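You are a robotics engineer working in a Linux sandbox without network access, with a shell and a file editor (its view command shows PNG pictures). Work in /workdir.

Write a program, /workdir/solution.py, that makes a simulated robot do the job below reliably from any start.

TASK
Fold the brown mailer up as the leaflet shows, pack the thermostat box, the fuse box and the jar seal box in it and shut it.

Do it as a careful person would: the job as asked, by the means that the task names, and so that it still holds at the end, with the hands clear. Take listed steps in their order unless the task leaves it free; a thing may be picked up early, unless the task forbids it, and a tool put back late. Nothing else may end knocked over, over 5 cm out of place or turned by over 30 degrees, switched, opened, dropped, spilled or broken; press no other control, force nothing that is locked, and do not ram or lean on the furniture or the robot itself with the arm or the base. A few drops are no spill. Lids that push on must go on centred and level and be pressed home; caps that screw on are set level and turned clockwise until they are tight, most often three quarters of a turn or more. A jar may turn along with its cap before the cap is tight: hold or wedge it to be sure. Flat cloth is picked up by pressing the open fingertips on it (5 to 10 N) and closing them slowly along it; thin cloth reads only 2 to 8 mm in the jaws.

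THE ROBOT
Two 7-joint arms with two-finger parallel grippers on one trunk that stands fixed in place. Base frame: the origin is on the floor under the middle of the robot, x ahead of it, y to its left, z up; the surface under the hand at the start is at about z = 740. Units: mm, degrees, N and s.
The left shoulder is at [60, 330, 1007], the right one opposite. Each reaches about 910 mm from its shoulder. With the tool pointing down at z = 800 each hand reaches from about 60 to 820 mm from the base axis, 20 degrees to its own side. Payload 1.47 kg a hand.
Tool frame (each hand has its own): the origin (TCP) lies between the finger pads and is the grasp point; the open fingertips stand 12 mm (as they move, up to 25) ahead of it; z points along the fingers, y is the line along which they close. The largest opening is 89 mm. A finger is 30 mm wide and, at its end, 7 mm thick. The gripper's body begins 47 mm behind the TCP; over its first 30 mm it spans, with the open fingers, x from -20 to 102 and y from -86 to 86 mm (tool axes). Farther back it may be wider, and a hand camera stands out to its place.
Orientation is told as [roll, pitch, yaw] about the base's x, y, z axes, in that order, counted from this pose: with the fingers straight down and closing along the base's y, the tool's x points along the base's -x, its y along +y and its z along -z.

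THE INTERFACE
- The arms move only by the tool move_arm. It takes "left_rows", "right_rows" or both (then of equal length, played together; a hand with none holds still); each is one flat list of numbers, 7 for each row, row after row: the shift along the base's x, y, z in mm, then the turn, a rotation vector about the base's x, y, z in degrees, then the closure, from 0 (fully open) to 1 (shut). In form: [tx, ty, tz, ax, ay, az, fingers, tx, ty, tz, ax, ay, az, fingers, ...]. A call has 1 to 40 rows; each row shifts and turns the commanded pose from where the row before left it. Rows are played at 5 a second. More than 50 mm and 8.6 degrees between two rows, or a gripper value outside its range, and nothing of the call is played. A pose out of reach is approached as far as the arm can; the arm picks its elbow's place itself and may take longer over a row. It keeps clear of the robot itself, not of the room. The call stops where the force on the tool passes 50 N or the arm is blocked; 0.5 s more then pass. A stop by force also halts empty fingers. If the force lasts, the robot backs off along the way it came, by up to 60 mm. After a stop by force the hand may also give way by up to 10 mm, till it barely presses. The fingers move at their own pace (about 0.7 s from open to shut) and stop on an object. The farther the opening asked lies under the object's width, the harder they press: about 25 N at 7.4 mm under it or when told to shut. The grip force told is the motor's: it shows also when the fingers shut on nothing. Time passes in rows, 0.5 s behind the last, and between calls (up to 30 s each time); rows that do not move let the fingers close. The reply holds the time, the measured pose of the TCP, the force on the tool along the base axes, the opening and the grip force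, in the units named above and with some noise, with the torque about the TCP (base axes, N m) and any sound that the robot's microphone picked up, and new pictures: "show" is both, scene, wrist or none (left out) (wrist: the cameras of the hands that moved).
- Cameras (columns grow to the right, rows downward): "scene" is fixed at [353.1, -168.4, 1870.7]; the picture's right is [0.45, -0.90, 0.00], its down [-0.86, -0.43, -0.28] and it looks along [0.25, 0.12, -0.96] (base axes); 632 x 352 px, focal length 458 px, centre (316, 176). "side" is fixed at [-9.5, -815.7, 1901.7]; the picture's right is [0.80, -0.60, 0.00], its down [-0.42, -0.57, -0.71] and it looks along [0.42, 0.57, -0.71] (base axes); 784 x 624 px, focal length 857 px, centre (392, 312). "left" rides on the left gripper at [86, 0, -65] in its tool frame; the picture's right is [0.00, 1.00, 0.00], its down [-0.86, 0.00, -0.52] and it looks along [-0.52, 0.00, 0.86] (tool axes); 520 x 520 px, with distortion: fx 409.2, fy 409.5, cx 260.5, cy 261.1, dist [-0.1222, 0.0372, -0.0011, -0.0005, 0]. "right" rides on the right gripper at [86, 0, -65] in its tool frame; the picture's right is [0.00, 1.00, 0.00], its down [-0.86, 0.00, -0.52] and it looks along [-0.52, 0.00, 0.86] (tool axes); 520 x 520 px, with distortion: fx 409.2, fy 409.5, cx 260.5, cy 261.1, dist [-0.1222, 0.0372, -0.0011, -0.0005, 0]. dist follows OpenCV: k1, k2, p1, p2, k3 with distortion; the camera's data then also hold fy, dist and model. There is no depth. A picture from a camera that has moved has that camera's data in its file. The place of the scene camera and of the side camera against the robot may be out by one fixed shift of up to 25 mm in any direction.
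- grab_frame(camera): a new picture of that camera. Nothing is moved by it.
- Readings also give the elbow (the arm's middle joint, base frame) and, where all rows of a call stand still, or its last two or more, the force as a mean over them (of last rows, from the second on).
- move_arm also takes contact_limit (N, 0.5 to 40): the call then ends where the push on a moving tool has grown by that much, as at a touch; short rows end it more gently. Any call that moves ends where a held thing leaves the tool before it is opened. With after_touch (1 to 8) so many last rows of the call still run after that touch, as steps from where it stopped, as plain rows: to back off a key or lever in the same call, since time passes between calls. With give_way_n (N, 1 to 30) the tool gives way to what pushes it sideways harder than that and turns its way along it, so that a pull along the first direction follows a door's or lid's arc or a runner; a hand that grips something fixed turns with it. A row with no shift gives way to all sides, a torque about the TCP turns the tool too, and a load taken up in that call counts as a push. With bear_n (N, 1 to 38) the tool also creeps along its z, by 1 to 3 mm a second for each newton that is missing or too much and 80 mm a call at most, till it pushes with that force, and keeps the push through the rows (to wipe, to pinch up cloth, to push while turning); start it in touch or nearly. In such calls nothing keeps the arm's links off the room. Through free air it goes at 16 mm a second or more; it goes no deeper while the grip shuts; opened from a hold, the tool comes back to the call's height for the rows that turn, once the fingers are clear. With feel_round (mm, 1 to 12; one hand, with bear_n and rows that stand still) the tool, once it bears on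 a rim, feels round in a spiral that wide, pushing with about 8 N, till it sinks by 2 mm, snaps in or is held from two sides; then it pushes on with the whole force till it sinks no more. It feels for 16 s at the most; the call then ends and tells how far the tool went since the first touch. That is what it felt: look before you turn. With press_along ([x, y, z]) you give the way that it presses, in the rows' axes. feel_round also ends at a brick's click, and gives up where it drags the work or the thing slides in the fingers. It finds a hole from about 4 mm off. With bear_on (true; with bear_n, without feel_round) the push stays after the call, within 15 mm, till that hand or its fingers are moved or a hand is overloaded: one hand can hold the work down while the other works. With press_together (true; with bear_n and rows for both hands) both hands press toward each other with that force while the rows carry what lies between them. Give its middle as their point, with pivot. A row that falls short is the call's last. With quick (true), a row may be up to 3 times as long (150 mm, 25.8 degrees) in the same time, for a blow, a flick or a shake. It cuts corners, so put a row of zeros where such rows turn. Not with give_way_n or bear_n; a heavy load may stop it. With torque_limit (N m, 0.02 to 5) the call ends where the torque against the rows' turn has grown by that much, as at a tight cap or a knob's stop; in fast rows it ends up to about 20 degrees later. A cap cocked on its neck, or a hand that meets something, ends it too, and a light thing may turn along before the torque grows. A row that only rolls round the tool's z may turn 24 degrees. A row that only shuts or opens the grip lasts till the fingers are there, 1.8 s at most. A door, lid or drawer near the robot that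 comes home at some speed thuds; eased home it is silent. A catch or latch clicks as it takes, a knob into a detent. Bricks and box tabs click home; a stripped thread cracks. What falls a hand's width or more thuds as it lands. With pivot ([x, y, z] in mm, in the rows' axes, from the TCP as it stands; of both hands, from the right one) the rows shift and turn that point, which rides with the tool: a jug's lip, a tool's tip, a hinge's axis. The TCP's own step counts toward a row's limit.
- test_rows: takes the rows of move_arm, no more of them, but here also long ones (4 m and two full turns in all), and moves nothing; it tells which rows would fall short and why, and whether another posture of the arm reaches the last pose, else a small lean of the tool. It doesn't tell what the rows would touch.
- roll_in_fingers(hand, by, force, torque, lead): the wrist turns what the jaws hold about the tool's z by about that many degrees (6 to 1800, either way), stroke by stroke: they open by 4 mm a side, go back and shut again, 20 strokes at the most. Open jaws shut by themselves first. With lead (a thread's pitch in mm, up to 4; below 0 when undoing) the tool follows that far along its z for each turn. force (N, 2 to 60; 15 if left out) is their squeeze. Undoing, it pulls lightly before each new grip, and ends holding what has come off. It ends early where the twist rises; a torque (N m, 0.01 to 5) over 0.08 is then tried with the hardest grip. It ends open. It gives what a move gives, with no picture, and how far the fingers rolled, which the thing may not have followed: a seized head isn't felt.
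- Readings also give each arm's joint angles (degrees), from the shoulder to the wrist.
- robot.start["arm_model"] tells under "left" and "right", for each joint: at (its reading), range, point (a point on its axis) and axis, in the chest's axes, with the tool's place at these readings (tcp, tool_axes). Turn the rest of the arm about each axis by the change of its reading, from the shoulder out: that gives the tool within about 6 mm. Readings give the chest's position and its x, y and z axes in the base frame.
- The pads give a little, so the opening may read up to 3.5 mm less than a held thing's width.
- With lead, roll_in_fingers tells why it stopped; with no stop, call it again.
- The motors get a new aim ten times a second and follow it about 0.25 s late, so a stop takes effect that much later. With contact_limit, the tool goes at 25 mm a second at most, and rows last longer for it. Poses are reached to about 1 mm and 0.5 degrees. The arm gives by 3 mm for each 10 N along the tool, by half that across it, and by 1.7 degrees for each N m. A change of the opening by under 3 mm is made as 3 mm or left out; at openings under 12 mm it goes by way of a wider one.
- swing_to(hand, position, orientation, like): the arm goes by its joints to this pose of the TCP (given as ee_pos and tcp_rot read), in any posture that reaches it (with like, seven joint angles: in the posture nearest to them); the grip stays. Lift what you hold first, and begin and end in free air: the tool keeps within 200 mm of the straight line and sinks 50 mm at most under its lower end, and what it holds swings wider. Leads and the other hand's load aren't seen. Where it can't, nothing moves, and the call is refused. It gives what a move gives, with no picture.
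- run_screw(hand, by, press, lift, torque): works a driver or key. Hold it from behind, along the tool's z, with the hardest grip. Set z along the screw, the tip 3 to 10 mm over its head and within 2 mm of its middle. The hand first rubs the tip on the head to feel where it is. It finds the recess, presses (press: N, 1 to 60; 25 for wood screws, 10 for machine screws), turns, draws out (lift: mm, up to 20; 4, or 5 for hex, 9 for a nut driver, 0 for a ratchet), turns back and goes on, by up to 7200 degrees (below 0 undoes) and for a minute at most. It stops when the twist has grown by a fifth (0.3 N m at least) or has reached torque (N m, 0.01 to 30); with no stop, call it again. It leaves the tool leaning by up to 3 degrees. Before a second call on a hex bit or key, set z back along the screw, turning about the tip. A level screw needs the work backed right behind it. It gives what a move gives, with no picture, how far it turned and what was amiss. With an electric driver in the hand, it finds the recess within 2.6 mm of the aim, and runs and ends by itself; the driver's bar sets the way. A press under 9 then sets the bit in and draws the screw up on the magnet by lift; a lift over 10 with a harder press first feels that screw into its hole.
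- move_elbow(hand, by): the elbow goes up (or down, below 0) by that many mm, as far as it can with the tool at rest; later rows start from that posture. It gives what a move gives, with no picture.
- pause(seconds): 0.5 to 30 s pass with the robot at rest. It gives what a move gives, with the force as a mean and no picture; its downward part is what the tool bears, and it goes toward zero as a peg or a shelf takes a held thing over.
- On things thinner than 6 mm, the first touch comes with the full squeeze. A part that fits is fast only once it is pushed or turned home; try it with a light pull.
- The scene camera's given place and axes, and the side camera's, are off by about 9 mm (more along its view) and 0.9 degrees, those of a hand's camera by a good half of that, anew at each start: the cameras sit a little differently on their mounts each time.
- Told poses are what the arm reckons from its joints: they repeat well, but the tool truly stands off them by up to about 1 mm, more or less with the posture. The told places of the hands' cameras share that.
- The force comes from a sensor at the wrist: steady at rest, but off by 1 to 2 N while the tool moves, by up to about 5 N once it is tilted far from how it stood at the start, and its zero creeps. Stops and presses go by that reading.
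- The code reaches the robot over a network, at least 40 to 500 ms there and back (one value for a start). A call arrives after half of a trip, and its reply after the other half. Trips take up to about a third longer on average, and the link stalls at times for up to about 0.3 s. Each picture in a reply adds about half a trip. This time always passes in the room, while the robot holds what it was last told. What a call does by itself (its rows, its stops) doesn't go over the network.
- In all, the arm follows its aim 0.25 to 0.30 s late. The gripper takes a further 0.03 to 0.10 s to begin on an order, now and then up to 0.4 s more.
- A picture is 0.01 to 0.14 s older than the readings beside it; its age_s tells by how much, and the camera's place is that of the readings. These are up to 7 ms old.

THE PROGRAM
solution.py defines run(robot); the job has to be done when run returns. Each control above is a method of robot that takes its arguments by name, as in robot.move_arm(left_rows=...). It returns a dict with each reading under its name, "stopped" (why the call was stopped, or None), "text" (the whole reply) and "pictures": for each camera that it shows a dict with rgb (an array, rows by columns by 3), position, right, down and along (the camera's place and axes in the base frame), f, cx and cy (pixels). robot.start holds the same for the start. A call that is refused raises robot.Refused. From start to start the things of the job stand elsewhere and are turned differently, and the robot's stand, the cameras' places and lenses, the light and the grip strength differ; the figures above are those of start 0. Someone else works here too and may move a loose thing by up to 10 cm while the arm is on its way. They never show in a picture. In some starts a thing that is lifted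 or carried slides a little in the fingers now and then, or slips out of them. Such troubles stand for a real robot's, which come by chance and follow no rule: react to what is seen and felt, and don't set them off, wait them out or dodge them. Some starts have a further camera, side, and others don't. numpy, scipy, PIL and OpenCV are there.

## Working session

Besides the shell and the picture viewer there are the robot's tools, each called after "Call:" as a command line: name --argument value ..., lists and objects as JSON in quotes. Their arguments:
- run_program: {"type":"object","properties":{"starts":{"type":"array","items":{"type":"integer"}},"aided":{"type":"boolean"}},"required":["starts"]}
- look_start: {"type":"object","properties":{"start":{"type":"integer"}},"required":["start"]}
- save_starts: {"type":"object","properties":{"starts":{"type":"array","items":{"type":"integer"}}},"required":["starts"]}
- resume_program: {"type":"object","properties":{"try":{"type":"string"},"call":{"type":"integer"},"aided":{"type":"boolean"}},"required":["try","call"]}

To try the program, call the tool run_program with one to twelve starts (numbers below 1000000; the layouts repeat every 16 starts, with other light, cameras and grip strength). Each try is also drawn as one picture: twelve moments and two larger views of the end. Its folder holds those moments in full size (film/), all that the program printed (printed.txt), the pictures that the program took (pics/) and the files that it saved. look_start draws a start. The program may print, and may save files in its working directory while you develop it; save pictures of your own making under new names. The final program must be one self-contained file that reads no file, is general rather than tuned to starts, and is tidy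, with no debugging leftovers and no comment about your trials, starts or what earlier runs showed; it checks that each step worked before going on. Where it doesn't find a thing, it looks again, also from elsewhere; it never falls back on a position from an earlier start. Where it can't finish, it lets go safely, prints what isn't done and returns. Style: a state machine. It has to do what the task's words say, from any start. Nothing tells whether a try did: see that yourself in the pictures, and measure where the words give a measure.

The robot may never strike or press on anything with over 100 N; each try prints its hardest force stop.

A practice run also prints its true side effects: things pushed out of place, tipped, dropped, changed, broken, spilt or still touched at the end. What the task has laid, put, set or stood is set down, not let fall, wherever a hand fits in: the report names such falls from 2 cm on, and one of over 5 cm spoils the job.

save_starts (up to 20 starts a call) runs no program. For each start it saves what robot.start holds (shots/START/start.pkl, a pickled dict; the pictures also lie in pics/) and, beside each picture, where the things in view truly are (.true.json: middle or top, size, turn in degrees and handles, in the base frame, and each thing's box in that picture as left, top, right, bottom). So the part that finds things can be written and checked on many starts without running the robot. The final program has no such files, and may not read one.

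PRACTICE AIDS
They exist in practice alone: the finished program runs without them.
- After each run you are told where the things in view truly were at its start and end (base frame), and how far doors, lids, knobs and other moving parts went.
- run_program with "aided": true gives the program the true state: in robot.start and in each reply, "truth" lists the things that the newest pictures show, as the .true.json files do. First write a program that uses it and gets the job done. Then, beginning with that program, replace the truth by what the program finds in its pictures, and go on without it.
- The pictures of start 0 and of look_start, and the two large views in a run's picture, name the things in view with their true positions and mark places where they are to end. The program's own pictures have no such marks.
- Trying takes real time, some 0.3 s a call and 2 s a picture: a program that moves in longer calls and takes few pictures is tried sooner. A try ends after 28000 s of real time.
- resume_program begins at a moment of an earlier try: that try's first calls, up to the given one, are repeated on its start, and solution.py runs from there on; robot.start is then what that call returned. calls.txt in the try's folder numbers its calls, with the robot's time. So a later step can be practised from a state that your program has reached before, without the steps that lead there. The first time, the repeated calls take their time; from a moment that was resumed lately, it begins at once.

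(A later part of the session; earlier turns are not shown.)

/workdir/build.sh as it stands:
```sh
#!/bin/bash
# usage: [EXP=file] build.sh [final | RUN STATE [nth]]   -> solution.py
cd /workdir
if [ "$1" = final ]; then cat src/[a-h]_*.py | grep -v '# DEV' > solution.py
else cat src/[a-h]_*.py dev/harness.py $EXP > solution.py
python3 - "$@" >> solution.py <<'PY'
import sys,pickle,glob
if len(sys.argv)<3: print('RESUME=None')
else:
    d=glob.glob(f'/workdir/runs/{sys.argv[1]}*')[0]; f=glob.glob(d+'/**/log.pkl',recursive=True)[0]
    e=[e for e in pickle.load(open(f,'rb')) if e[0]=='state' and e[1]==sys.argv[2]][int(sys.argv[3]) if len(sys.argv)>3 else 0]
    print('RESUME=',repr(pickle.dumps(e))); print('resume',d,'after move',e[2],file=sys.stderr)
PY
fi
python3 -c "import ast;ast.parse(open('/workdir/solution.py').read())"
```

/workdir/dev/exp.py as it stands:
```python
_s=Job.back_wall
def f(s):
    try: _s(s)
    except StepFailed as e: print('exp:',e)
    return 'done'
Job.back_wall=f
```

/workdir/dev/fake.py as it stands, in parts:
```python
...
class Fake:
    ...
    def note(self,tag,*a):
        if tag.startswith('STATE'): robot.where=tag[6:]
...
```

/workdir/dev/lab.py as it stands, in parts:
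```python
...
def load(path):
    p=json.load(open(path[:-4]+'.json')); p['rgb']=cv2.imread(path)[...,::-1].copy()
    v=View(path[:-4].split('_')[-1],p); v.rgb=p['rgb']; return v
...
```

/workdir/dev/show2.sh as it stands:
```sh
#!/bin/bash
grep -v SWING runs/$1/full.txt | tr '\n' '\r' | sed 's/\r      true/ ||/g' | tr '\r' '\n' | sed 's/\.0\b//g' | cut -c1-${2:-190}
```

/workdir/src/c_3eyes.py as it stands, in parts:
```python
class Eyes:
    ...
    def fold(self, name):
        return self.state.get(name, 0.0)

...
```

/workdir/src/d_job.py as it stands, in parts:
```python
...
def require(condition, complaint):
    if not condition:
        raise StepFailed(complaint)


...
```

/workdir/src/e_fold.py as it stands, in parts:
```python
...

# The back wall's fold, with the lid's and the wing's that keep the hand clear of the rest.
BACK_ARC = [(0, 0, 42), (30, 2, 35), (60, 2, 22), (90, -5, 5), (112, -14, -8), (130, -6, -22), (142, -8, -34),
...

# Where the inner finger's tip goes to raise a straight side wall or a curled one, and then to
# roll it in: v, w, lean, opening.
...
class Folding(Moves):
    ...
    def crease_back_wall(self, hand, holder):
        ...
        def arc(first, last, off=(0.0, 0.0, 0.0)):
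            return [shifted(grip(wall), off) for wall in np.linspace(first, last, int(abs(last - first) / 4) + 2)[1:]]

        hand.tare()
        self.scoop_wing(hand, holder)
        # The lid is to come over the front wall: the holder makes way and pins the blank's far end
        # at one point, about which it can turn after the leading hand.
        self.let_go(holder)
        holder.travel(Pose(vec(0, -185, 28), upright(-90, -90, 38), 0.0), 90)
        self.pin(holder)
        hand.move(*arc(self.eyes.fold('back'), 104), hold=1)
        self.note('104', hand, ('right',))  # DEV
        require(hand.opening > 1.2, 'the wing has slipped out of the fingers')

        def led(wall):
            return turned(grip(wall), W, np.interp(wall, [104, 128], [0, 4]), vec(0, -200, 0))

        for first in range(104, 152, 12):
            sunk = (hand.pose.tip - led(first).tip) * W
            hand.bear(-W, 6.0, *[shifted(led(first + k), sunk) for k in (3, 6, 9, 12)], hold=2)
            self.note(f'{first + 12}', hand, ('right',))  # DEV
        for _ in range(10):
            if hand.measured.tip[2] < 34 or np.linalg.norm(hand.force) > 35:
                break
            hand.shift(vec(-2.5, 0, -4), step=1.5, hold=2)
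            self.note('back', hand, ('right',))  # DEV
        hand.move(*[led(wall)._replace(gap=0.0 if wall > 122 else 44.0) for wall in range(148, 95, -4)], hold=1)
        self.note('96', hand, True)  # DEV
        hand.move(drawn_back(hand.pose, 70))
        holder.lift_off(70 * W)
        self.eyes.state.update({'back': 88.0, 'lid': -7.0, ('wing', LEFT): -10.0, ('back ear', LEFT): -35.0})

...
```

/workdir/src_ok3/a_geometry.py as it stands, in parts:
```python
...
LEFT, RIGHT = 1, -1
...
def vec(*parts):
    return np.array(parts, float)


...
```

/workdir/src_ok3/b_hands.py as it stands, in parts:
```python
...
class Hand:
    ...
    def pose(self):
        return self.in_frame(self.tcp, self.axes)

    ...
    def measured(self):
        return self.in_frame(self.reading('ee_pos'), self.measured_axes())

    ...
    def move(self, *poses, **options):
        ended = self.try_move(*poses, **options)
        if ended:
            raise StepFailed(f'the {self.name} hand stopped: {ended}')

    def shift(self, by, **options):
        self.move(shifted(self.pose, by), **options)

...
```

Call:
resume_program --try "071_start5" --call 77 --aided true

```text
start 5: the program ran to its end; ended at 225 s after 28 calls; force stops 0; side effects: parcel left dust is still touched; parcel right inner is still touched; picture: runs/080_start5/film.png
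truly, at the start (base frame, mm): brown mailer middle [600.0, 157.0, 741.0], turned -92.0 degrees; thermostat box middle [747.0, -275.0, 758.0], turned -133.0 degrees; brown mailer inside top [604.0, 157.0, 743.0], turned -92.0 degrees; fuse box middle [688.0, -221.0, 758.0], turned -133.0 degrees; jar seal box middle [629.0, -167.0, 758.0], turned -133.0 degrees; brown mailer front wall middle [523.0, 160.0, 741.0], turned to 0.0 degrees (shut 90.0, open 0.0); spares order board middle [684.0, -218.0, 745.0], turned -133.0 degrees; brown mailer right front ear middle [519.0, 49.0, 741.0], turned to -0.0 degrees (shut 90.0, open 0.0); brown mailer left front ear middle [528.0, 271.0, 741.0], turned to -0.0 degrees (shut 90.0, open 0.0); brown mailer right inner wall middle [593.0, -30.0, 741.0], turned to -0.0 degrees (shut 90.0, open 0.0); brown mailer right outer wall middle [595.0, 34.0, 741.0], turned to -0.0 degrees (shut 90.0, open 0.0); brown mailer right wall top middle [594.0, 2.0, 741.0], turned to -0.0 degrees (shut 90.0, open 0.0); brown mailer left outer wall middle [605.0, 279.0, 741.0], turned to -0.0 degrees (shut 90.0, open 0.0); brown mailer left wall top middle [607.0, 311.0, 741.0], turned to -0.0 degrees (shut 90.0, open 0.0); brown mailer back wall middle [679.0, 154.0, 741.0], turned to -0.0 degrees (shut 90.0, open 0.0); brown mailer right back ear middle [672.0, 42.0, 741.0], turned to 0.0 degrees (shut 90.0, open 0.0)
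truly, at the end (base frame, mm): brown mailer middle [544.0, 205.0, 741.0], turned -64.0 degrees; thermostat box middle [747.0, -275.0, 758.0], turned -133.0 degrees; brown mailer inside top [548.0, 207.0, 743.0], turned -64.0 degrees; fuse box middle [688.0, -221.0, 758.0], turned -133.0 degrees; jar seal box middle [629.0, -167.0, 758.0], turned -133.0 degrees; brown mailer left lid wing middle [525.0, 309.0, 845.0], turned to -14.0 degrees (shut 90.0, open 0.0); brown mailer right inner wall middle [624.0, 37.0, 741.0], turned to 0.1 degrees (shut 90.0, open 0.0); brown mailer left back ear middle [535.0, 324.0, 768.0], turned to 0.0 degrees (shut 90.0, open 0.0); brown mailer right wall top middle [611.0, 65.0, 741.0], turned to -0.1 degrees (shut 90.0, open 0.0); brown mailer left outer wall middle [491.0, 315.0, 742.0], turned to 0.1 degrees (shut 90.0, open 0.0); brown mailer right outer wall middle [597.0, 94.0, 742.0], turned to 0.0 degrees (shut 90.0, open 0.0); brown mailer left wall top middle [477.0, 345.0, 742.0], turned to -0.0 degrees (shut 90.0, open 0.0); brown mailer right back ear middle [630.0, 123.0, 768.0], turned to 1.4 degrees (shut 90.0, open 0.0); brown mailer left front ear middle [445.0, 280.0, 768.0], turned to -14.8 degrees (shut 90.0, open 0.0); brown mailer right front ear middle [540.0, 80.0, 768.0], turned to -14.8 degrees (shut 90.0, open 0.0); brown mailer lid middle [564.0, 215.0, 844.0], turned to 2.5 degrees (shut 90.0, open 0.0)
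truly, parts that move: brown mailer front wall turns from 90 (shut) to 0 (open) degrees: 0 at the start, 0 to 95.2 on the way, 83.8 at the end; brown mailer right front ear turns from 90 (shut) to 0 (open) degrees: -0 at the start, -14.8 to -0 on the way, -14.8 at the end; brown mailer left front ear turns from 90 (shut) to 0 (open) degrees: -0 at the start, -14.8 to -0 on the way, -14.8 at the end; brown mailer right inner wall turns from 90 (shut) to 0 (open) degrees: -0 at the start, -0 to 0.3 on the way, 0.1 at the end; brown mailer right outer wall turns from 90 (shut) to 0 (open) degrees: -0 at the start, -0 to 7.2 on the way, 0 at the end; brown mailer right wall top turns from 90 (shut) to 0 (open) degrees: -0 at the start, -0.1 to 0.7 on the way, -0.1 at the end; brown mailer left outer wall turns from 90 (shut) to 0 (open) degrees: -0 at the start, -0 to 0.1 on the way, 0.1 at the end; brown mailer left wall top turns from 90 (shut) to 0 (open) degrees: -0 at the start, -0 to -0 on the way, -0 at the end
    REACH #105 left hand out of reach, approached as far as the arm can: row 1 (row 1: joint 7 at its end (1 is at the shoulder); short by 4.0 mm and 3.0 degrees) [529.1 321.2 820. ] [  -0.4   50.4  -
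exp: the left hand stopped: out of reach
The mailer is folded, packed and shut.
```

```bash
cd /workdir && dev/show2.sh 080_start5 150 | tail -18 | sed 's/e[LR]F=-1[45] *//g'
```

```text
STATE back_wall t=165 #77 
    see p1 sl [560.1 205.9  20.4] err [-0.9 -0.1  0.4] 0.97 
pinch t=190 #88 l [130.7  88.7  11.7] F [-2.3 -2.1  0.1] gap 3.2 
pin t=215 #100 r [   1.8 -185.9   12.3] F [ 1.6  1.  22.4] gap 0 
104 t=221 #101 l [33.9 96.  83.6] F [0.5 1.1 1. ] gap 3.2  || ([546, 206, 743], 25) LID=9 wL=-7
116 t=223 #103 l [10.3 95.2 79.4] F [1.4 1.1 5.4] gap 3.2  || ([544, 205, 741], 26) LID=3 wL=-13
    REACH #105 left hand out of reach, approached as far as the arm can: row 1 (row 1: joint 7 at its end (1 is at the shoulder); short by 4 mm and 3 
exp: the left hand stopped: out of reach
The mailer is folded, packed and shut.
```

```bash
cd /workdir && python3 - <<'E'
import pickle,numpy as np
np.set_printoptions(precision=0,suppress=True,linewidth=200)
for r in ('080_start5','079_start5'):
    print(r)
    for e in pickle.load(open(f'runs/{r}/log.pkl','rb')):
        if e[0]=='move' and e[2]=='left' and e[1]>86 and e[1]<109: print(e[1],np.array(e[3]),np.array(e[4]),np.array(e[5]))
s=pickle.load(open('shots/0/start.pkl','rb')); print([j['range'] for j in s['arm_model']['left']['joints']] if 'joints' in s['arm_model']['left'] else s['arm_model']['left'])
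E
```

```text
080_start5
87 [ 12.  47. -37. 100.  84.  75. -47.] [ 305.  308. 1174.] [647. 350. 772.]
88 [ 12.  48. -37. 100.  84.  75. -47.] [ 307.  309. 1172.] [645. 352. 768.]
101 [  -2.   51.  -32.  111.   93.  115. -161.] [ 315.  368. 1155.] [551. 331. 824.]
103 [  -1.   51.  -33.  111.   88.  115. -173.] [ 314.  362. 1158.] [532. 322. 820.]
105 [  -0.   50.  -34.  111.   87.  115. -175.] [ 313.  361. 1160.] [529. 321. 820.]
079_start5
87 [ 13.  47. -37. 100.  84.  75. -47.] [ 305.  307. 1175.] [647. 351. 772.]
88 [ 12.  48. -37. 100.  84.  75. -48.] [ 307.  309. 1172.] [646. 352. 767.]
100 [  -2.   52.  -32.  110.   92.  116. -164.] [ 317.  368. 1152.] [548. 330. 823.]
102 [ -60.   47.   46.  112.   23.   66. -172.] [ 212.  519. 1179.] [514. 304. 803.]
104 [ -64.   50.   50.  112.   18.   64. -169.] [ 205.  533. 1169.] [512. 303. 800.]
106 [ -67.   53.   53.  113.   14.   62. -167.] [ 199.  546. 1158.] [510. 303. 798.]
108 [ -69.   56.   56.  113.   10.   62. -164.] [ 192.  558. 1145.] [509. 302. 795.]
{'at': [39.55, -13.72, -13.87, 121.78, -3.44, 71.56, -152.84], 'range': [[-175.0, 175.0], [-116.0, 118.0], [-175.0, 175.0], [-3.0, 181.0], [-175.0, 175.0], [-95.0, 178.0], [-175.0, 175.0]], 'point': [[60.0, 330.0, 0.0], [60.0, 330.0, 0.0], [6.4, 374.3, 284.6], [52.6, 352.4, 296.7], [365.6, 197.1, 261.9], [365.6, 197.1, 261.9], [433.3, 162.4, 165.0]], 'axis': [[0.0, 0.0, -1.0], [0.6368, 0.771, 0.0], [0.1829, -0.151, -0.9715], [0.4386, 0.8969, -0.0569], [-0.8443, 0.4329, 0.3159], [0.4563, 0.8898, 0.0001], [-0.0004, 0.0001, 1.0]], 'slides': [False, False, False, False, False, False, False], 'tcp': [433.4, 162.4, 15.2], 'tool_axes': [[-1.0, -0.0002, -0.0004], [-0.0002, 1.0, -0.0001], [0.0004, -0.0001, -1.0]]}
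```

```bash
cd /workdir && python3 - <<'E'
p='src/e_fold.py'; s=open(p).read()
a=s.index("# The back wall's fold"); b=s.index("# Where the inner finger's tip")
s=s[:a]+"""# The back wall's fold, the lid's that goes with it and the wing's that keeps the hand clear of the
# rest. The hand turns the wall over by the lid first, and then presses it down.
BACK_ARC = [(0, 0, 42), (30, 4, 35), (60, 6, 22), (88, 7, -4), (105, 6, -14), (120, 4, -23), (133, 1, -34),
            (143, -5, -41), (153, -14, -42)]

"""+s[b:]
a=s.index("        hand.move(*arc(self.eyes.fold('back'), 104)"); b=s.index("        self.note('96'")
s=s[:a]+'''        hand.move(*arc(self.eyes.fold('back'), 90), hold=1)
        self.note('90', hand, ('right',))  # DEV
        require(hand.opening > 1.2, 'the wing has slipped out of the fingers')
        for first, last in ((90, 112), (112, 128), (128, 140)):  # DEV
            hand.move(*arc(first, last, vec(-2, 0, -2)), hold=2)  # DEV
            self.note(f'{last}', hand, ('right',))  # DEV
        hand.move(*arc(140, 152, vec(-6, 0, -5)), hold=2)
        for _ in range(10):
            self.note('back', hand, ('right',))  # DEV
            if hand.measured.tip[2] < 34 or np.linalg.norm(hand.force) > 35:
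                break
            hand.shift(vec(-2.5, 0, -4), step=1.5, hold=2)
        hand.move(*arc(152, 124, -4 * U), *[pose._replace(gap=44.0) for pose in arc(120, 92)], hold=1)
'''+s[b:]
open(p,'w').write(s)
E
EXP=dev/exp.py ./build.sh 071_start5 back_wall
```

```text
resume /workdir/runs/071_start5 after move 77
```

Call:
resume_program --try "071_start5" --call 77 --aided true

```text
start 5: the program ran to its end; ended at 263 s after 54 calls; force stops 0; side effects: none; picture: runs/081_start5/film.png
truly, at the start (base frame, mm): brown mailer middle [600.0, 157.0, 741.0], turned -92.0 degrees; thermostat box middle [747.0, -275.0, 758.0], turned -133.0 degrees; brown mailer inside top [604.0, 157.0, 743.0], turned -92.0 degrees; fuse box middle [688.0, -221.0, 758.0], turned -133.0 degrees; jar seal box middle [629.0, -167.0, 758.0], turned -133.0 degrees; brown mailer front wall middle [523.0, 160.0, 741.0], turned to 0.0 degrees (shut 90.0, open 0.0); spares order board middle [684.0, -218.0, 745.0], turned -133.0 degrees; brown mailer right front ear middle [519.0, 49.0, 741.0], turned to -0.0 degrees (shut 90.0, open 0.0); brown mailer left front ear middle [528.0, 271.0, 741.0], turned to -0.0 degrees (shut 90.0, open 0.0); brown mailer right inner wall middle [593.0, -30.0, 741.0], turned to -0.0 degrees (shut 90.0, open 0.0); brown mailer right outer wall middle [595.0, 34.0, 741.0], turned to -0.0 degrees (shut 90.0, open 0.0); brown mailer right wall top middle [594.0, 2.0, 741.0], turned to -0.0 degrees (shut 90.0, open 0.0); brown mailer left outer wall middle [605.0, 279.0, 741.0], turned to -0.0 degrees (shut 90.0, open 0.0); brown mailer left wall top middle [607.0, 311.0, 741.0], turned to -0.0 degrees (shut 90.0, open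 0.0); brown mailer back wall middle [679.0, 154.0, 741.0], turned to -0.0 degrees (shut 90.0, open 0.0); brown mailer right back ear middle [672.0, 42.0, 741.0], turned to 0.0 degrees (shut 90.0, open 0.0)
truly, at the end (base frame, mm): brown mailer middle [553.0, 209.0, 742.0], turned -68.0 degrees; thermostat box middle [747.0, -275.0, 758.0], turned -133.0 degrees; brown mailer inside top [557.0, 211.0, 743.0], turned -68.0 degrees; fuse box middle [688.0, -221.0, 758.0], turned -133.0 degrees; jar seal box middle [629.0, -167.0, 758.0], turned -133.0 degrees; brown mailer left lid wing middle [553.0, 319.0, 847.0], turned to -21.3 degrees (shut 90.0, open 0.0); brown mailer right lid wing middle [624.0, 127.0, 846.0], turned to 0.3 degrees (shut 90.0, open 0.0); brown mailer tuck flap middle [574.0, 218.0, 918.0], turned to -0.0 degrees (shut 90.0, open 0.0); brown mailer right front ear middle [537.0, 83.0, 766.0], turned to -14.8 degrees (shut 90.0, open 0.0); brown mailer left inner wall middle [482.0, 381.0, 742.0], turned to 0.2 degrees (shut 90.0, open 0.0); brown mailer left back ear middle [567.0, 330.0, 771.0], turned to -40.2 degrees (shut 90.0, open 0.0); brown mailer right inner wall middle [624.0, 37.0, 742.0], turned to 0.1 degrees (shut 90.0, open 0.0); brown mailer left wall top middle [494.0, 352.0, 742.0], turned to 0.2 degrees (shut 90.0, open 0.0); brown mailer right wall top middle [612.0, 66.0, 742.0], turned to 0.2 degrees (shut 90.0, open 0.0); brown mailer left front ear middle [453.0, 287.0, 766.0], turned to -14.8 degrees (shut 90.0, open 0.0); brown mailer lid middle [585.0, 222.0, 846.0], turned to 1.6 degrees (shut 90.0, open 0.0)
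truly, parts that move: brown mailer front wall turns from 90 (shut) to 0 (open) degrees: 0 at the start, 0 to 95.2 on the way, 70.9 at the end; brown mailer right front ear turns from 90 (shut) to 0 (open) degrees: -0 at the start, -14.8 to -0 on the way, -14.8 at the end; brown mailer left front ear turns from 90 (shut) to 0 (open) degrees: -0 at the start, -14.8 to -0 on the way, -14.8 at the end; brown mailer right inner wall turns from 90 (shut) to 0 (open) degrees: -0 at the start, -0 to 0.7 on the way, 0.1 at the end; brown mailer right outer wall turns from 90 (shut) to 0 (open) degrees: -0 at the start, -0.6 to 6.7 on the way, -0.2 at the end; brown mailer right wall top turns from 90 (shut) to 0 (open) degrees: -0 at the start, -0.1 to 0.9 on the way, 0.2 at the end; brown mailer left outer wall turns from 90 (shut) to 0 (open) degrees: -0 at the start, -0 to 0.2 on the way, 0.2 at the end; brown mailer left wall top turns from 90 (shut) to 0 (open) degrees: -0 at the start, -0 to 0.2 on the way, 0.2 at the end
The mailer is folded, packed and shut.
```

```bash
cd /workdir && dev/show2.sh 081_start5 150 | tail -18 | sed 's/e[LR]F=-1[45] *//g'
```

```text
STATE back_wall t=165 #77 
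    see p1 sl [560.2 205.9  20.4] err [-0.8 -0.1  0.4] 0.97 
pinch t=190 #88 l [131.4  89.3  11. ] F [-2.4 -2.5  0.4] gap 3.2 
pin t=213 #99 r [   0.7 -185.9   12.4] F [-0.  -0.3 22.4] gap 0 
90 t=219 #100 l [46.4 94.6 85.2] F [-0.3 -2.6 -0.5] gap 3.2  || ([552, 209, 744], 23) B=80 LID=16 wL=-8
112 t=222 #102 l [16.5 93.9 78.9] F [-0.  -1.8  2.7] gap 3.2  || ([552, 209, 742], 23) LID=14 wL=-20
128 t=224 #104 l [-0.5 92.8 71.8] F [-3.7  0.9  9.2] gap 3.2  || ([552, 209, 742], 23) LID=12 wL=-31
140 t=227 #106 l [-10.1  91.7  63.3] F [-3.2 -0.1  7.2] gap 3.2  || ([554, 210, 742], 22) LID=6 wL=-40
back t=229 #108 l [-18.4  91.1  54.3] F [-0.2 -0.2 15.5] gap 3.2  || ([554, 210, 741], 22) eLB=-10 eRB=-10 wL=-42
back t=231 #110 l [-20.6  91.   50.8] F [-0.4  0.4 16. ] gap 3.2  || ([554, 210, 741], 22) LID=-4 eLB=-20 eRB=-20 wL=-42
back t=233 #112 l [-22.6  90.8  47.1] F [ 0.2  0.2 17.9] gap 3.6  || ([554, 210, 741], 22) LID=-7 eLB=-29 eRB=-29 wL=-42
back t=236 #114 l [-24.3  90.2  43.9] F [ 1.9 -0.7 18.9] gap 4  || ([554, 210, 741], 22) LID=-8 eLB=-40 eRB=-40 wL=-42
back t=238 #116 l [-26.7  90.3  38.7] F [ 2.4 -1.9 15. ] gap 4.3  || ([554, 210, 741], 22) LID=-12 eLB=-60 eRB=-60 wL=-42
back t=240 #118 l [-28.6  90.1  35. ] F [ 5.2 -3.4 13.7] gap 4.7  || ([554, 210, 741], 22) LID=-15 eLB=-72 wL=-42
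back t=243 #120 l [-29.2  90.3  33.3] F [ 6.  -2.6 19.9] gap 5  || ([554, 210, 741], 22) LID=-15 eLB=-77 wL=-41
96 t=247 #122 l [44.7 96.1 84.7] F [ 0.  -0.2  0.3] gap 44.3  || ([553, 210, 742], 23) B=98 eLB=-40 eRB=-40 wL=-21
    see p15 slr [553.3 208.7  22.8] err [ 0.3 -0.3  0.8] 0.80 B=98 wL=-20
The mailer is folded, packed and shut.
```

```bash
cd /workdir && python3 - <<'E'
p='src/e_fold.py'; s=open(p).read()
a=s.index("        for first, last in ((90, 112)"); b=s.index("        hand.move(*arc(152, 124, -4 * U)")
s=s[:a]+'''        hand.move(*arc(90, 140, vec(-2, 0, -2)), *arc(140, 152, vec(-5, 0, -5)), hold=2)
        for _ in range(10):
            self.note('back', hand)  # DEV
            if hand.measured.tip[2] < 38 or np.linalg.norm(hand.force) > 35:
                break
            hand.shift(vec(-1.5, 0, -3.5), step=1.5, hold=2)
        self.note('back pressed', hand, True)  # DEV
'''+s[b:]
s=s.replace("        self.note('90', hand, ('right',))  # DEV\n","        self.note('90', hand)  # DEV\n").replace("        self.note('96', hand, True)  # DEV\n","")
s=s.replace("{'back': 88.0, 'lid': -7.0, ('wing', LEFT): -10.0, ('back ear', LEFT): -35.0}","{'back': 92.0, 'lid': 0.0, ('wing', LEFT): -18.0, ('back ear', LEFT): -35.0}")
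open(p,'w').write(s)
E
./build.sh && python3 dev/fake.py 0 1 4 | tail -3
```

```text
The mailer is folded, packed and shut.
4 t 741 places [513 200  12] [555 205  15] [570 115   3] [('ther', 12, True), ('fuse', 12, True), ('jar ', 12, False), ('jar ', 12, True)]
     ('back_wall', 'left') 0 3 [ -19.   46.  -11.  104.   72.  101. -175.] [540. 325. 821.]
```

Call:
run_program --starts '[1,3,4,5,6]' --aided true

```text
start 1: the program ran to its end; ended at 998 s after 445 calls; force stops 0; side effects: none; picture: runs/082_start1/film.png
truly, at the start (base frame, mm): brown mailer middle [603.0, 178.0, 741.0], turned -85.0 degrees; thermostat box middle [866.0, -160.0, 758.0], turned -98.0 degrees; brown mailer inside top [607.0, 178.0, 743.0], turned -85.0 degrees; fuse box middle [787.0, -149.0, 758.0], turned -98.0 degrees; jar seal box middle [708.0, -138.0, 758.0], turned -98.0 degrees; brown mailer front wall middle [526.0, 172.0, 741.0], turned to 0.0 degrees (shut 90.0, open 0.0); brown mailer left front ear middle [518.0, 282.0, 741.0], turned to -0.0 degrees (shut 90.0, open 0.0); machine base middle [701.0, -700.0, 763.0], turned -90.0 degrees; yellow plug middle [630.0, -516.0, 746.0], turned 90.0 degrees; brown mailer right front ear middle [536.0, 61.0, 741.0], turned to -0.0 degrees (shut 90.0, open 0.0); brown mailer left outer wall middle [594.0, 300.0, 741.0], turned to -0.0 degrees (shut 90.0, open 0.0); yellow plug middle [630.0, -474.0, 746.0], turned 90.0 degrees; red plug middle [630.0, -884.0, 746.0], turned 90.0 degrees; brown mailer left wall top middle [591.0, 332.0, 741.0], turned to -0.0 degrees (shut 90.0, open 0.0); brown mailer left inner wall middle [588.0, 363.0, 741.0], turned to -0.0 degrees (shut 90.0, open 0.0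); blue plug middle [630.0, -431.0, 746.0], turned 90.0 degrees
truly, at the end (base frame, mm): brown mailer middle [552.0, 111.0, 741.0], turned -88.0 degrees; thermostat box middle [554.0, 116.0, 751.0], turned -178.0 degrees; brown mailer inside top [556.0, 111.0, 743.0], turned -88.0 degrees; fuse box middle [555.0, 159.0, 751.0], turned -178.0 degrees; jar seal box middle [557.0, 69.0, 751.0], turned -178.0 degrees; brown mailer right wall top middle [556.0, 21.0, 799.0], turned to 91.6 degrees (shut 90.0, open 0.0); brown mailer left wall top middle [549.0, 201.0, 799.0], turned to 92.5 degrees (shut 90.0, open 0.0); brown mailer right outer wall middle [556.0, 18.0, 771.0], turned to 89.5 degrees (shut 90.0, open 0.0); brown mailer right front ear middle [528.0, 20.0, 769.0], turned to 89.4 degrees (shut 90.0, open 0.0); brown mailer right lid wing middle [557.0, 29.0, 776.0], turned to 88.9 degrees (shut 90.0, open 0.0); brown mailer right inner wall middle [556.0, 25.0, 771.0], turned to 87.7 degrees (shut 90.0, open 0.0); brown mailer left outer wall middle [549.0, 205.0, 771.0], turned to 89.5 degrees (shut 90.0, open 0.0); brown mailer left lid wing middle [550.0, 193.0, 776.0], turned to 88.9 degrees (shut 90.0, open 0.0); brown mailer right back ear middle [583.0, 22.0, 769.0], turned to 89.4 degrees (shut 90.0, open 0.0); brown mailer left inner wall middle [549.0, 197.0, 771.0], turned to 86.8 degrees (shut 90.0, open 0.0); brown mailer left back ear middle [576.0, 202.0, 769.0], turned to 89.4 degrees (shut 90.0, open 0.0)
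truly, parts that move: brown mailer front wall turns from 90 (shut) to 0 (open) degrees: 0 at the start, 0 to 147.7 on the way, 89.1 at the end; brown mailer left front ear turns from 90 (shut) to 0 (open) degrees: -0 at the start, -30 to 155.8 on the way, 89.4 at the end; brown mailer right front ear turns from 90 (shut) to 0 (open) degrees: -0 at the start, -30 to 153 on the way, 89.4 at the end; brown mailer left outer wall turns from 90 (shut) to 0 (open) degrees: -0 at the start, -0 to 90.4 on the way, 89.5 at the end; brown mailer left wall top turns from 90 (shut) to 0 (open) degrees: -0 at the start, -0 to 94.4 on the way, 92.5 at the end; brown mailer left inner wall turns from 90 (shut) to 0 (open) degrees: -0 at the start, -0 to 109.2 on the way, 86.8 at the end; brown mailer left back ear turns from 90 (shut) to 0 (open) degrees: 0 at the start, -74.1 to 151.5 on the way, 89.4 at the end; brown mailer back wall turns from 90 (shut) to 0 (open) degrees: -0 at the start, -0 to 95.4 on the way, 91.3 at the end
    REACH #271 right hand out of reach, approached as far as the arm can: row 1 (row 1: the arm is stretched; short by 3.0 mm and 0.0 degrees) [ 785.  -157.9  840.9] [  6.7  75.8   8.   20.3   9.6  79
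pack: the right hand stopped: out of reach
    REACH #273 right hand out of reach, approached as far as the arm can: row 5 (row 5: the arm is stretched; short by 7.0 mm and 0.0 degrees) [ 780.7 -176.2  896.1] [  4.5  69.7  10.2  22.6   7.7  82
    REACH #274 right hand out of reach, approached as far as the arm can: row 1 (row 1: the arm is stretched; short by 21.0 mm and 0.0 degrees) [ 778.6 -176.1  906.1] [  3.2  66.6  13.9  27.    4.5  8
pack: the small box was not set down
The mailer is folded, packed and shut.

start 3: the program ran to its end; ended at 880 s after 386 calls; force stops 0; side effects: none; picture: runs/082_start3/film.png
truly, at the start (base frame, mm): brown mailer middle [650.0, 200.0, 741.0], turned -94.0 degrees; thermostat box middle [742.0, -243.0, 758.0], turned -155.0 degrees; brown mailer inside top [654.0, 199.0, 743.0], turned -94.0 degrees; fuse box middle [708.0, -170.0, 758.0], turned -155.0 degrees; jar seal box middle [674.0, -98.0, 758.0], turned -155.0 degrees; brown mailer front wall middle [572.0, 206.0, 741.0], turned to 0.0 degrees (shut 90.0, open 0.0); brown mailer right front ear middle [565.0, 95.0, 741.0], turned to -0.0 degrees (shut 90.0, open 0.0); brown mailer left front ear middle [582.0, 316.0, 741.0], turned to -0.0 degrees (shut 90.0, open 0.0); brown mailer right outer wall middle [640.0, 77.0, 741.0], turned to -0.0 degrees (shut 90.0, open 0.0); brown mailer right wall top middle [637.0, 45.0, 741.0], turned to -0.0 degrees (shut 90.0, open 0.0); brown mailer right inner wall middle [635.0, 14.0, 741.0], turned to -0.0 degrees (shut 90.0, open 0.0); brown mailer left outer wall middle [659.0, 322.0, 741.0], turned to -0.0 degrees (shut 90.0, open 0.0); brown mailer left wall top middle [662.0, 354.0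, 741.0], turned to -0.0 degrees (shut 90.0, open 0.0); brown mailer back wall middle [728.0, 193.0, 741.0], turned to -0.0 degrees (shut 90.0, open 0.0); brown mailer right back ear middle [717.0, 83.0, 741.0], turned to 0.0 degrees (shut 90.0, open 0.0); brown mailer left inner wall middle [664.0, 385.0, 741.0], turned to -0.0 degrees (shut 90.0, open 0.0)
truly, at the end (base frame, mm): brown mailer middle [587.0, 112.0, 741.0], turned -86.0 degrees; thermostat box middle [588.0, 119.0, 751.0], turned -175.0 degrees; brown mailer inside top [591.0, 112.0, 743.0], turned -86.0 degrees; fuse box middle [586.0, 162.0, 751.0], turned -177.0 degrees; jar seal box middle [593.0, 71.0, 751.0], turned -175.0 degrees; brown mailer right wall top middle [594.0, 22.0, 799.0], turned to 92.9 degrees (shut 90.0, open 0.0); brown mailer left wall top middle [581.0, 202.0, 800.0], turned to 80.8 degrees (shut 90.0, open 0.0); brown mailer right front ear middle [566.0, 20.0, 769.0], turned to 89.4 degrees (shut 90.0, open 0.0); brown mailer right outer wall middle [594.0, 19.0, 771.0], turned to 89.5 degrees (shut 90.0, open 0.0); brown mailer right lid wing middle [595.0, 30.0, 776.0], turned to 88.9 degrees (shut 90.0, open 0.0); brown mailer right inner wall middle [594.0, 26.0, 771.0], turned to 86.3 degrees (shut 90.0, open 0.0); brown mailer left outer wall middle [581.0, 205.0, 771.0], turned to 89.6 degrees (shut 90.0, open 0.0); brown mailer left lid wing middle [583.0, 194.0, 776.0], turned to 89.0 degrees (shut 90.0, open 0.0); brown mailer left inner wall middle [581.0, 198.0, 772.0], turned to 98.4 degrees (shut 90.0, open 0.0); brown mailer left back ear middle [608.0, 204.0, 769.0], turned to 89.4 degrees (shut 90.0, open 0.0); brown mailer right back ear middle [621.0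, 24.0, 769.0], turned to 89.4 degrees (shut 90.0, open 0.0)
truly, parts that move: brown mailer front wall turns from 90 (shut) to 0 (open) degrees: 0 at the start, 0 to 148.1 on the way, 89.1 at the end; brown mailer right front ear turns from 90 (shut) to 0 (open) degrees: -0 at the start, -31.5 to 156.6 on the way, 89.4 at the end; brown mailer left front ear turns from 90 (shut) to 0 (open) degrees: -0 at the start, -31.5 to 155.3 on the way, 89.4 at the end; brown mailer right outer wall turns from 90 (shut) to 0 (open) degrees: -0 at the start, -2 to 90.4 on the way, 89.5 at the end; brown mailer right wall top turns from 90 (shut) to 0 (open) degrees: -0 at the start, -0.1 to 98.2 on the way, 92.9 at the end; brown mailer right inner wall turns from 90 (shut) to 0 (open) degrees: -0 at the start, -0 to 110.5 on the way, 86.3 at the end; brown mailer left outer wall turns from 90 (shut) to 0 (open) degrees: -0 at the start, -0 to 90.4 on the way, 89.6 at the end; brown mailer left wall top turns from 90 (shut) to 0 (open) degrees: -0 at the start, -0 to 84.1 on the way, 80.8 at the end
The mailer is folded, packed and shut.

start 4: the program ran to its end; ended at 681 s after 341 calls; force stops 0; side effects: none; picture: runs/082_start4/film.png
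truly, at the start (base frame, mm): brown mailer middle [573.0, 161.0, 741.0], turned -99.0 degrees; thermostat box middle [598.0, -121.0, 758.0], turned 101.0 degrees; brown mailer inside top [577.0, 160.0, 743.0], turned -99.0 degrees; fuse box middle [677.0, -105.0, 758.0], turned 101.0 degrees; jar seal box middle [755.0, -89.0, 758.0], turned 101.0 degrees; brown mailer right inner wall middle [543.0, -23.0, 741.0], turned to -0.0 degrees (shut 90.0, open 0.0); brown mailer right wall top middle [548.0, 8.0, 741.0], turned to -0.0 degrees (shut 90.0, open 0.0); brown mailer right front ear middle [480.0, 63.0, 741.0], turned to -0.0 degrees (shut 90.0, open 0.0); brown mailer right outer wall middle [553.0, 40.0, 741.0], turned to -0.0 degrees (shut 90.0, open 0.0); brown mailer front wall middle [496.0, 173.0, 741.0], turned to 0.0 degrees (shut 90.0, open 0.0); brown mailer left front ear middle [515.0, 282.0, 741.0], turned to -0.0 degrees (shut 90.0, open 0.0); spares order board middle [682.0, -104.0, 745.0], turned 101.0 degrees; brown mailer right back ear middle [631.0, 39.0, 741.0], turned to 0.0 degrees (shut 90.0, open 0.0); brown mailer left outer wall middle [592.0, 282.0, 741.0], turned to -0.0 degrees (shut 90.0, open 0.0); brown mailer left wall top middle [597.0, 314.0, 741.0], turned to -0.0 degrees (shut 90.0, open 0.0); brown mailer left inner wall middle [602.0, 345.0, 741.0], turned to -0.0 degrees (shut 90.0, open 0.0)
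truly, at the end (base frame, mm): brown mailer middle [552.0, 195.0, 741.0], turned -79.0 degrees; thermostat box middle [598.0, -121.0, 758.0], turned 101.0 degrees; brown mailer inside top [556.0, 195.0, 743.0], turned -79.0 degrees; fuse box middle [677.0, -105.0, 758.0], turned 101.0 degrees; jar seal box middle [755.0, -89.0, 758.0], turned 101.0 degrees; yellow plug middle [580.0, -524.0, 746.0], turned 90.0 degrees; yellow plug middle [580.0, -566.0, 746.0], turned 90.0 degrees; blue plug middle [580.0, -481.0, 746.0], turned 90.0 degrees; brown mailer left inner wall middle [527.0, 329.0, 794.0], turned to 64.2 degrees (shut 90.0, open 0.0); blue plug middle [580.0, -439.0, 746.0], turned 90.0 degrees; brown mailer left wall top middle [525.0, 341.0, 767.0], turned to 33.8 degrees (shut 90.0, open 0.0); brown mailer left lid wing middle [599.0, 307.0, 846.0], turned to -21.7 degrees (shut 90.0, open 0.0); brown mailer left outer wall middle [530.0, 313.0, 753.0], turned to 22.5 degrees (shut 90.0, open 0.0); brown mailer left front ear middle [504.0, 280.0, 771.0], turned to 83.0 degrees (shut 90.0, open 0.0); yellow lead middle [669.0, -545.0, 743.0]; brown mailer left back ear middle [566.0, 293.0, 772.0], turned to 78.7 degrees (shut 90.0, open 0.0)
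truly, parts that move: brown mailer right inner wall turns from 90 (shut) to 0 (open) degrees: -0 at the start, -0 to 1.3 on the way, 0.3 at the end; brown mailer right wall top turns from 90 (shut) to 0 (open) degrees: -0 at the start, -0.1 to 0.9 on the way, 0.9 at the end; brown mailer right front ear turns from 90 (shut) to 0 (open) degrees: -0 at the start, -37.8 to 155.9 on the way, 82.9 at the end; brown mailer right outer wall turns from 90 (shut) to 0 (open) degrees: -0 at the start, -2.8 to 9.7 on the way, 0.8 at the end; brown mailer front wall turns from 90 (shut) to 0 (open) degrees: 0 at the start, 0 to 149.7 on the way, 83.3 at the end; brown mailer left front ear turns from 90 (shut) to 0 (open) degrees: -0 at the start, -37.8 to 155.9 on the way, 83 at the end; brown mailer right back ear turns from 90 (shut) to 0 (open) degrees: 0 at the start, -41.1 to 152.7 on the way, 80.4 at the end; brown mailer left outer wall turns from 90 (shut) to 0 (open) degrees: -0 at the start, -0 to 90.4 on the way, 22.5 at the end
left side: the inner wall does not lie against the outer one
left side: the inner wall does not lie against the outer one
left side: the inner wall does not lie against the outer one
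left side: the inner wall does not lie against the outer one
Not done: left side and the steps after it.

start 5: the program ran to its end; ended at 743 s after 337 calls; force stops 0; side effects: none; picture: runs/082_start5/film.png
truly, at the start (base frame, mm): brown mailer middle [600.0, 157.0, 741.0], turned -92.0 degrees; thermostat box middle [747.0, -275.0, 758.0], turned -133.0 degrees; brown mailer inside top [604.0, 157.0, 743.0], turned -92.0 degrees; fuse box middle [688.0, -221.0, 758.0], turned -133.0 degrees; jar seal box middle [629.0, -167.0, 758.0], turned -133.0 degrees; brown mailer front wall middle [523.0, 160.0, 741.0], turned to 0.0 degrees (shut 90.0, open 0.0); spares order board middle [684.0, -218.0, 745.0], turned -133.0 degrees; brown mailer right front ear middle [519.0, 49.0, 741.0], turned to -0.0 degrees (shut 90.0, open 0.0); brown mailer left front ear middle [528.0, 271.0, 741.0], turned to -0.0 degrees (shut 90.0, open 0.0); brown mailer right inner wall middle [593.0, -30.0, 741.0], turned to -0.0 degrees (shut 90.0, open 0.0); brown mailer right outer wall middle [595.0, 34.0, 741.0], turned to -0.0 degrees (shut 90.0, open 0.0); brown mailer right wall top middle [594.0, 2.0, 741.0], turned to -0.0 degrees (shut 90.0, open 0.0); brown mailer left outer wall middle [605.0, 279.0, 741.0], turned to -0.0 degrees (shut 90.0, open 0.0); brown mailer left wall top middle [607.0, 311.0, 741.0], turned to -0.0 degrees (shut 90.0, open 0.0); brown mailer back wall middle [679.0, 154.0, 741.0], turned to -0.0 degrees (shut 90.0, open 0.0); brown mailer right back ear middle [672.0, 42.0, 741.0], turned to 0.0 degrees (shut 90.0, open 0.0)
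truly, at the end (base frame, mm): brown mailer middle [567.0, 113.0, 741.0], turned -87.0 degrees; thermostat box middle [747.0, -275.0, 758.0], turned -133.0 degrees; brown mailer inside top [571.0, 113.0, 743.0], turned -87.0 degrees; fuse box middle [566.0, 157.0, 751.0], turned -177.0 degrees; jar seal box middle [571.0, 73.0, 751.0], turned -177.0 degrees; blue plug middle [630.0, -531.0, 746.0], turned 90.0 degrees; yellow plug middle [630.0, -574.0, 746.0], turned 90.0 degrees; blue plug middle [630.0, -489.0, 746.0], turned 90.0 degrees; yellow plug middle [630.0, -616.0, 746.0], turned 90.0 degrees; blue lead middle [719.0, -510.0, 743.0]; yellow lead middle [719.0, -595.0, 743.0]; brown mailer left lid wing middle [619.0, 217.0, 847.0], turned to -21.4 degrees (shut 90.0, open 0.0); brown mailer left wall top middle [562.0, 203.0, 800.0], turned to 89.0 degrees (shut 90.0, open 0.0); brown mailer left front ear middle [534.0, 201.0, 769.0], turned to 89.4 degrees (shut 90.0, open 0.0); brown mailer left outer wall middle [562.0, 206.0, 771.0], turned to 89.5 degrees (shut 90.0, open 0.0); brown mailer left inner wall middle [562.0, 199.0, 771.0], turned to 90.3 degrees (shut 90.0, open 0.0)
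truly, parts that move: brown mailer front wall turns from 90 (shut) to 0 (open) degrees: 0 at the start, 0 to 148.7 on the way, 89.2 at the end; brown mailer right front ear turns from 90 (shut) to 0 (open) degrees: -0 at the start, -34.2 to 155.7 on the way, 89.4 at the end; brown mailer left front ear turns from 90 (shut) to 0 (open) degrees: -0 at the start, -34.2 to 156.2 on the way, 89.4 at the end; brown mailer right inner wall turns from 90 (shut) to 0 (open) degrees: -0 at the start, -0 to 110.3 on the way, 85.2 at the end; brown mailer right outer wall turns from 90 (shut) to 0 (open) degrees: -0 at the start, -0.2 to 90.4 on the way, 89.5 at the end; brown mailer right wall top turns from 90 (shut) to 0 (open) degrees: -0 at the start, -0.1 to 97.8 on the way, 94.1 at the end; brown mailer left outer wall turns from 90 (shut) to 0 (open) degrees: -0 at the start, -0 to 90.4 on the way, 89.5 at the end; brown mailer left wall top turns from 90 (shut) to 0 (open) degrees: -0 at the start, -0 to 89 on the way, 89 at the end
pack: the thermostat box is not where it was seen
pack: the thermostat box is not where it was seen
pack: the thermostat box is not where it was seen
pack: the thermostat box is not where it was seen
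pack: the thermostat box is not where it was seen
pack: the thermostat box is not where it was seen
pack: the thermostat box is not where it was seen
Not done: pack and the steps after it.

start 6: the program ran to its end; ended at 783 s after 384 calls; force stops 0; side effects: none; picture: runs/082_start6/film.png
truly, at the start (base frame, mm): brown mailer middle [574.0, 190.0, 741.0], turned -65.0 degrees; thermostat box middle [534.0, -219.0, 758.0], turned 122.0 degrees; brown mailer inside top [577.0, 191.0, 743.0], turned -65.0 degrees; fuse box middle [602.0, -176.0, 758.0], turned 122.0 degrees; jar seal box middle [670.0, -134.0, 758.0], turned 122.0 degrees; brown mailer left front ear middle [458.0, 258.0, 741.0], turned to -0.0 degrees (shut 90.0, open 0.0); brown mailer front wall middle [503.0, 157.0, 741.0], turned to 0.0 degrees (shut 90.0, open 0.0); spares order board middle [606.0, -174.0, 745.0], turned 122.0 degrees; brown mailer left outer wall middle [522.0, 301.0, 741.0], turned to -0.0 degrees (shut 90.0, open 0.0); brown mailer left wall top middle [509.0, 330.0, 741.0], turned to -0.0 degrees (shut 90.0, open 0.0); brown mailer left inner wall middle [495.0, 359.0, 741.0], turned to -0.0 degrees (shut 90.0, open 0.0); brown mailer left back ear middle [596.0, 323.0, 741.0], turned to 0.0 degrees (shut 90.0, open 0.0); brown mailer right front ear middle [551.0, 57.0, 741.0], turned to -0.0 degrees (shut 90.0, open 0.0); brown mailer back wall middle [645.0, 223.0, 741.0], turned to -0.0 degrees (shut 90.0, open 0.0); brown mailer right outer wall middle [626.0, 79.0, 741.0], turned to -0.0 degrees (shut 90.0, open 0.0); brown mailer right inner wall middle [653.0, 21.0, 741.0], turned to -0.0 degrees (shut 90.0, open 0.0)
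truly, at the end (base frame, mm): brown mailer middle [555.0, 112.0, 741.0], turned -88.0 degrees; thermostat box middle [556.0, 115.0, 751.0], turned 180.0 degrees; brown mailer inside top [559.0, 112.0, 743.0], turned -88.0 degrees; fuse box middle [555.0, 156.0, 751.0], turned -178.0 degrees; jar seal box middle [557.0, 70.0, 751.0], turned -178.0 degrees; brown mailer right wall top middle [558.0, 22.0, 799.0], turned to 92.7 degrees (shut 90.0, open 0.0); brown mailer left wall top middle [553.0, 202.0, 799.0], turned to 92.4 degrees (shut 90.0, open 0.0); brown mailer right outer wall middle [558.0, 18.0, 771.0], turned to 89.5 degrees (shut 90.0, open 0.0); brown mailer right front ear middle [529.0, 21.0, 769.0], turned to 89.4 degrees (shut 90.0, open 0.0); brown mailer right lid wing middle [559.0, 30.0, 776.0], turned to 88.9 degrees (shut 90.0, open 0.0); brown mailer right inner wall middle [557.0, 26.0, 771.0], turned to 86.6 degrees (shut 90.0, open 0.0); brown mailer left outer wall middle [553.0, 205.0, 771.0], turned to 89.5 degrees (shut 90.0, open 0.0); brown mailer left lid wing middle [554.0, 194.0, 776.0], turned to 88.9 degrees (shut 90.0, open 0.0); brown mailer right back ear middle [585.0, 23.0, 769.0], turned to 89.4 degrees (shut 90.0, open 0.0); brown mailer left inner wall middle [553.0, 198.0, 771.0], turned to 86.9 degrees (shut 90.0, open 0.0); brown mailer left back ear middle [580.0, 203.0, 769.0], turned to 89.4 degrees (shut 90.0, open 0.0)
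truly, parts that move: brown mailer left front ear turns from 90 (shut) to 0 (open) degrees: -0 at the start, -32.3 to 156 on the way, 89.4 at the end; brown mailer front wall turns from 90 (shut) to 0 (open) degrees: 0 at the start, 0 to 148.3 on the way, 89.1 at the end; brown mailer left outer wall turns from 90 (shut) to 0 (open) degrees: -0 at the start, -0 to 90.4 on the way, 89.5 at the end; brown mailer left wall top turns from 90 (shut) to 0 (open) degrees: -0 at the start, -0 to 94.3 on the way, 92.4 at the end; brown mailer left inner wall turns from 90 (shut) to 0 (open) degrees: -0 at the start, -0 to 109.7 on the way, 86.9 at the end; brown mailer left back ear turns from 90 (shut) to 0 (open) degrees: 0 at the start, -72.1 to 154.8 on the way, 89.4 at the end; brown mailer right front ear turns from 90 (shut) to 0 (open) degrees: -0 at the start, -32.3 to 154.6 on the way, 89.4 at the end; brown mailer back wall turns from 90 (shut) to 0 (open) degrees: -0 at the start, -0 to 93.2 on the way, 91.3 at the end
The mailer is folded, packed and shut.
```

```bash
cd /workdir && rm -rf src_ok4 && cp -r src src_ok4; dev/show2.sh 082_start4 175 | awk '/STATE back_wall/,/backing|left side:/' | grep -v '^back t' | cut -c1-200 | head -34
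```

```text
STATE back_wall t=136 #69 
    see p22 sl [556.1 203.5  19.5] err [ 0.1  1.5 -0.5] 0.97 
pinch t=158 #80 l [131.4  89.1  11.1] F [-0.6 -2.8  0.3] gap 3.2 
pin t=181 #92 r [   1.3 -185.2   11.7] F [ 0.3 -0.1 22.7] gap 0 
90 t=186 #93 l [46.5 94.  84.8] F [-0.7 -1.7 -0.3] gap 3.6 
back pressed t=202 #101 l [-26.3  87.4  37.7] F [-0.4 -0.1 34.7] gap 6.1  || ([548, 205, 741], 23) eLB=-43 eLF=-16 eRB=-41 eRF=-16 wL=-42
    see p25 slr [544.3 204.7  23.5] err [-0.7  0.7 -0.5] 0.81 B=89 eLF=-11/-16 wL=-15/-22
STATE right_ears t=218 #111 
    see p28 sl [544.6 203.7  23.8] err [-0.4 -0.3 -0.2] 0.86 wL=-15/-22
pinch t=232 #117 l [-55.2  29.8  31. ] F [ 0.2 -0.4  0.3] gap 2.9 
    see p30 sr [554.6 205.8   2.6] err [-0.4  0.8 -0.4] 0.91 eRB=-16
   ear back [ 0.9 -2.7 -0.2]
   ear front [-0.7 -1.6  0. ]
    see p32 sr [554.3 205.8   2.7] err [-0.7  1.8 -0.3] 0.95 eRB=85/81
STATE left_ears t=271 #139 
    see p34 sr [554.3 206.2   2.5] err [-0.7  2.2 -0.5] 0.96 eRB=85/81
pinch t=288 #148 r [-50.9 -30.2  30.9] F [ 0.2 -0.  -0.2] gap 2.9 
    see p36 sl [555.2 203.2  15.2] err [0.2 0.2 0.2] 0.92 eRB=85/81 eLB=-17
   ear back [ 1.   1.8 -0.2]
   ear front [-0.5  1.1  0. ]
    see p38 sl [555.4 203.4  14.9] err [ 0.4  0.4 -0.1] 0.95 eRB=84/81 eLB=85/79
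STATE left_side t=332 #171 
    see p40 sl [555.4 203.3  14.9] err [ 0.4  0.3 -0.1] 0.94 eRB=84/81 eLB=85/79
rolled t=359 #182 l [-2.  90.6 31.7] F [-0.8 -0.7  4.5] gap 10.1  || ([555, 204, 743], 15) B=80 F=88 LI=113 LO=90 LT=67 eLB=90 eLF=90 eRB=80 eRF=83 wL=-22
released t=363 #186 l [-5.5 90.4 74.4] F [-5.4  3.4  4.1] gap 9.7  || ([563, 199, 743], 13) B=80 F=86 LI=66 LO=37 LT=46 eLB=79 eLF=83 eRB=80 eRF=83 wL=-22
touched t=367 #190 l [-4.1 88.  68.8] F [ 5.2 -4.  -2.8] gap 0  || ([555, 203, 742], 15) B=80 F=89 LI=76 LO=37 LT=46 eLB=79 eLF=83 eRB=80 eRF=83 wL=-22
pressed t=369 #192 l [-2.  85.9 68. ] F [-1.4 -4.  15.5] gap 0  || ([556, 202, 742], 15) B=80 F=88 LI=80 LO=39 LT=42 eLB=84 eLF=83 eRB=80 eRF=83 wL=-22
lifted t=370 #195 l [ -3.9  88.1 102.8] F [ 5.1 -3.7 -3.8] gap 0  || ([555, 203, 742], 15) B=80 F=89 LI=64 LO=40 LT=37 eLB=79 eLF=83 eRB=80 eRF=83 wL=-22
rolled t=379 #201 l [-1.5 91.1 32. ] F [ 4.3 -1.4  1.5] gap 34.4  || ([555, 202, 742], 15) B=80 F=89 LI=76 LO=40 LT=46 eLB=92 eLF=83 eRB=80 eRF=83 wL=-22
rolled t=382 #204 l [-1.4 89.9 31.1] F [ 4.6 -3.2 -0.4] gap 34  || ([556, 202, 742], 15) B=81 F=89 LI=79 LO=38 LT=44 eLB=86 eLF=83 eRB=80 eRF=83 wL=-22
rolled t=385 #207 l [-0.1 91.9 32.9] F [ 7.4 -0.7 -1.1] gap 34  || ([556, 201, 742], 14) B=82 F=89 LI=78 LO=28 LT=44 eLB=79 eLF=80 eRB=80 eRF=83 wL=-22
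left side: the inner wall does not lie against the outer one
```

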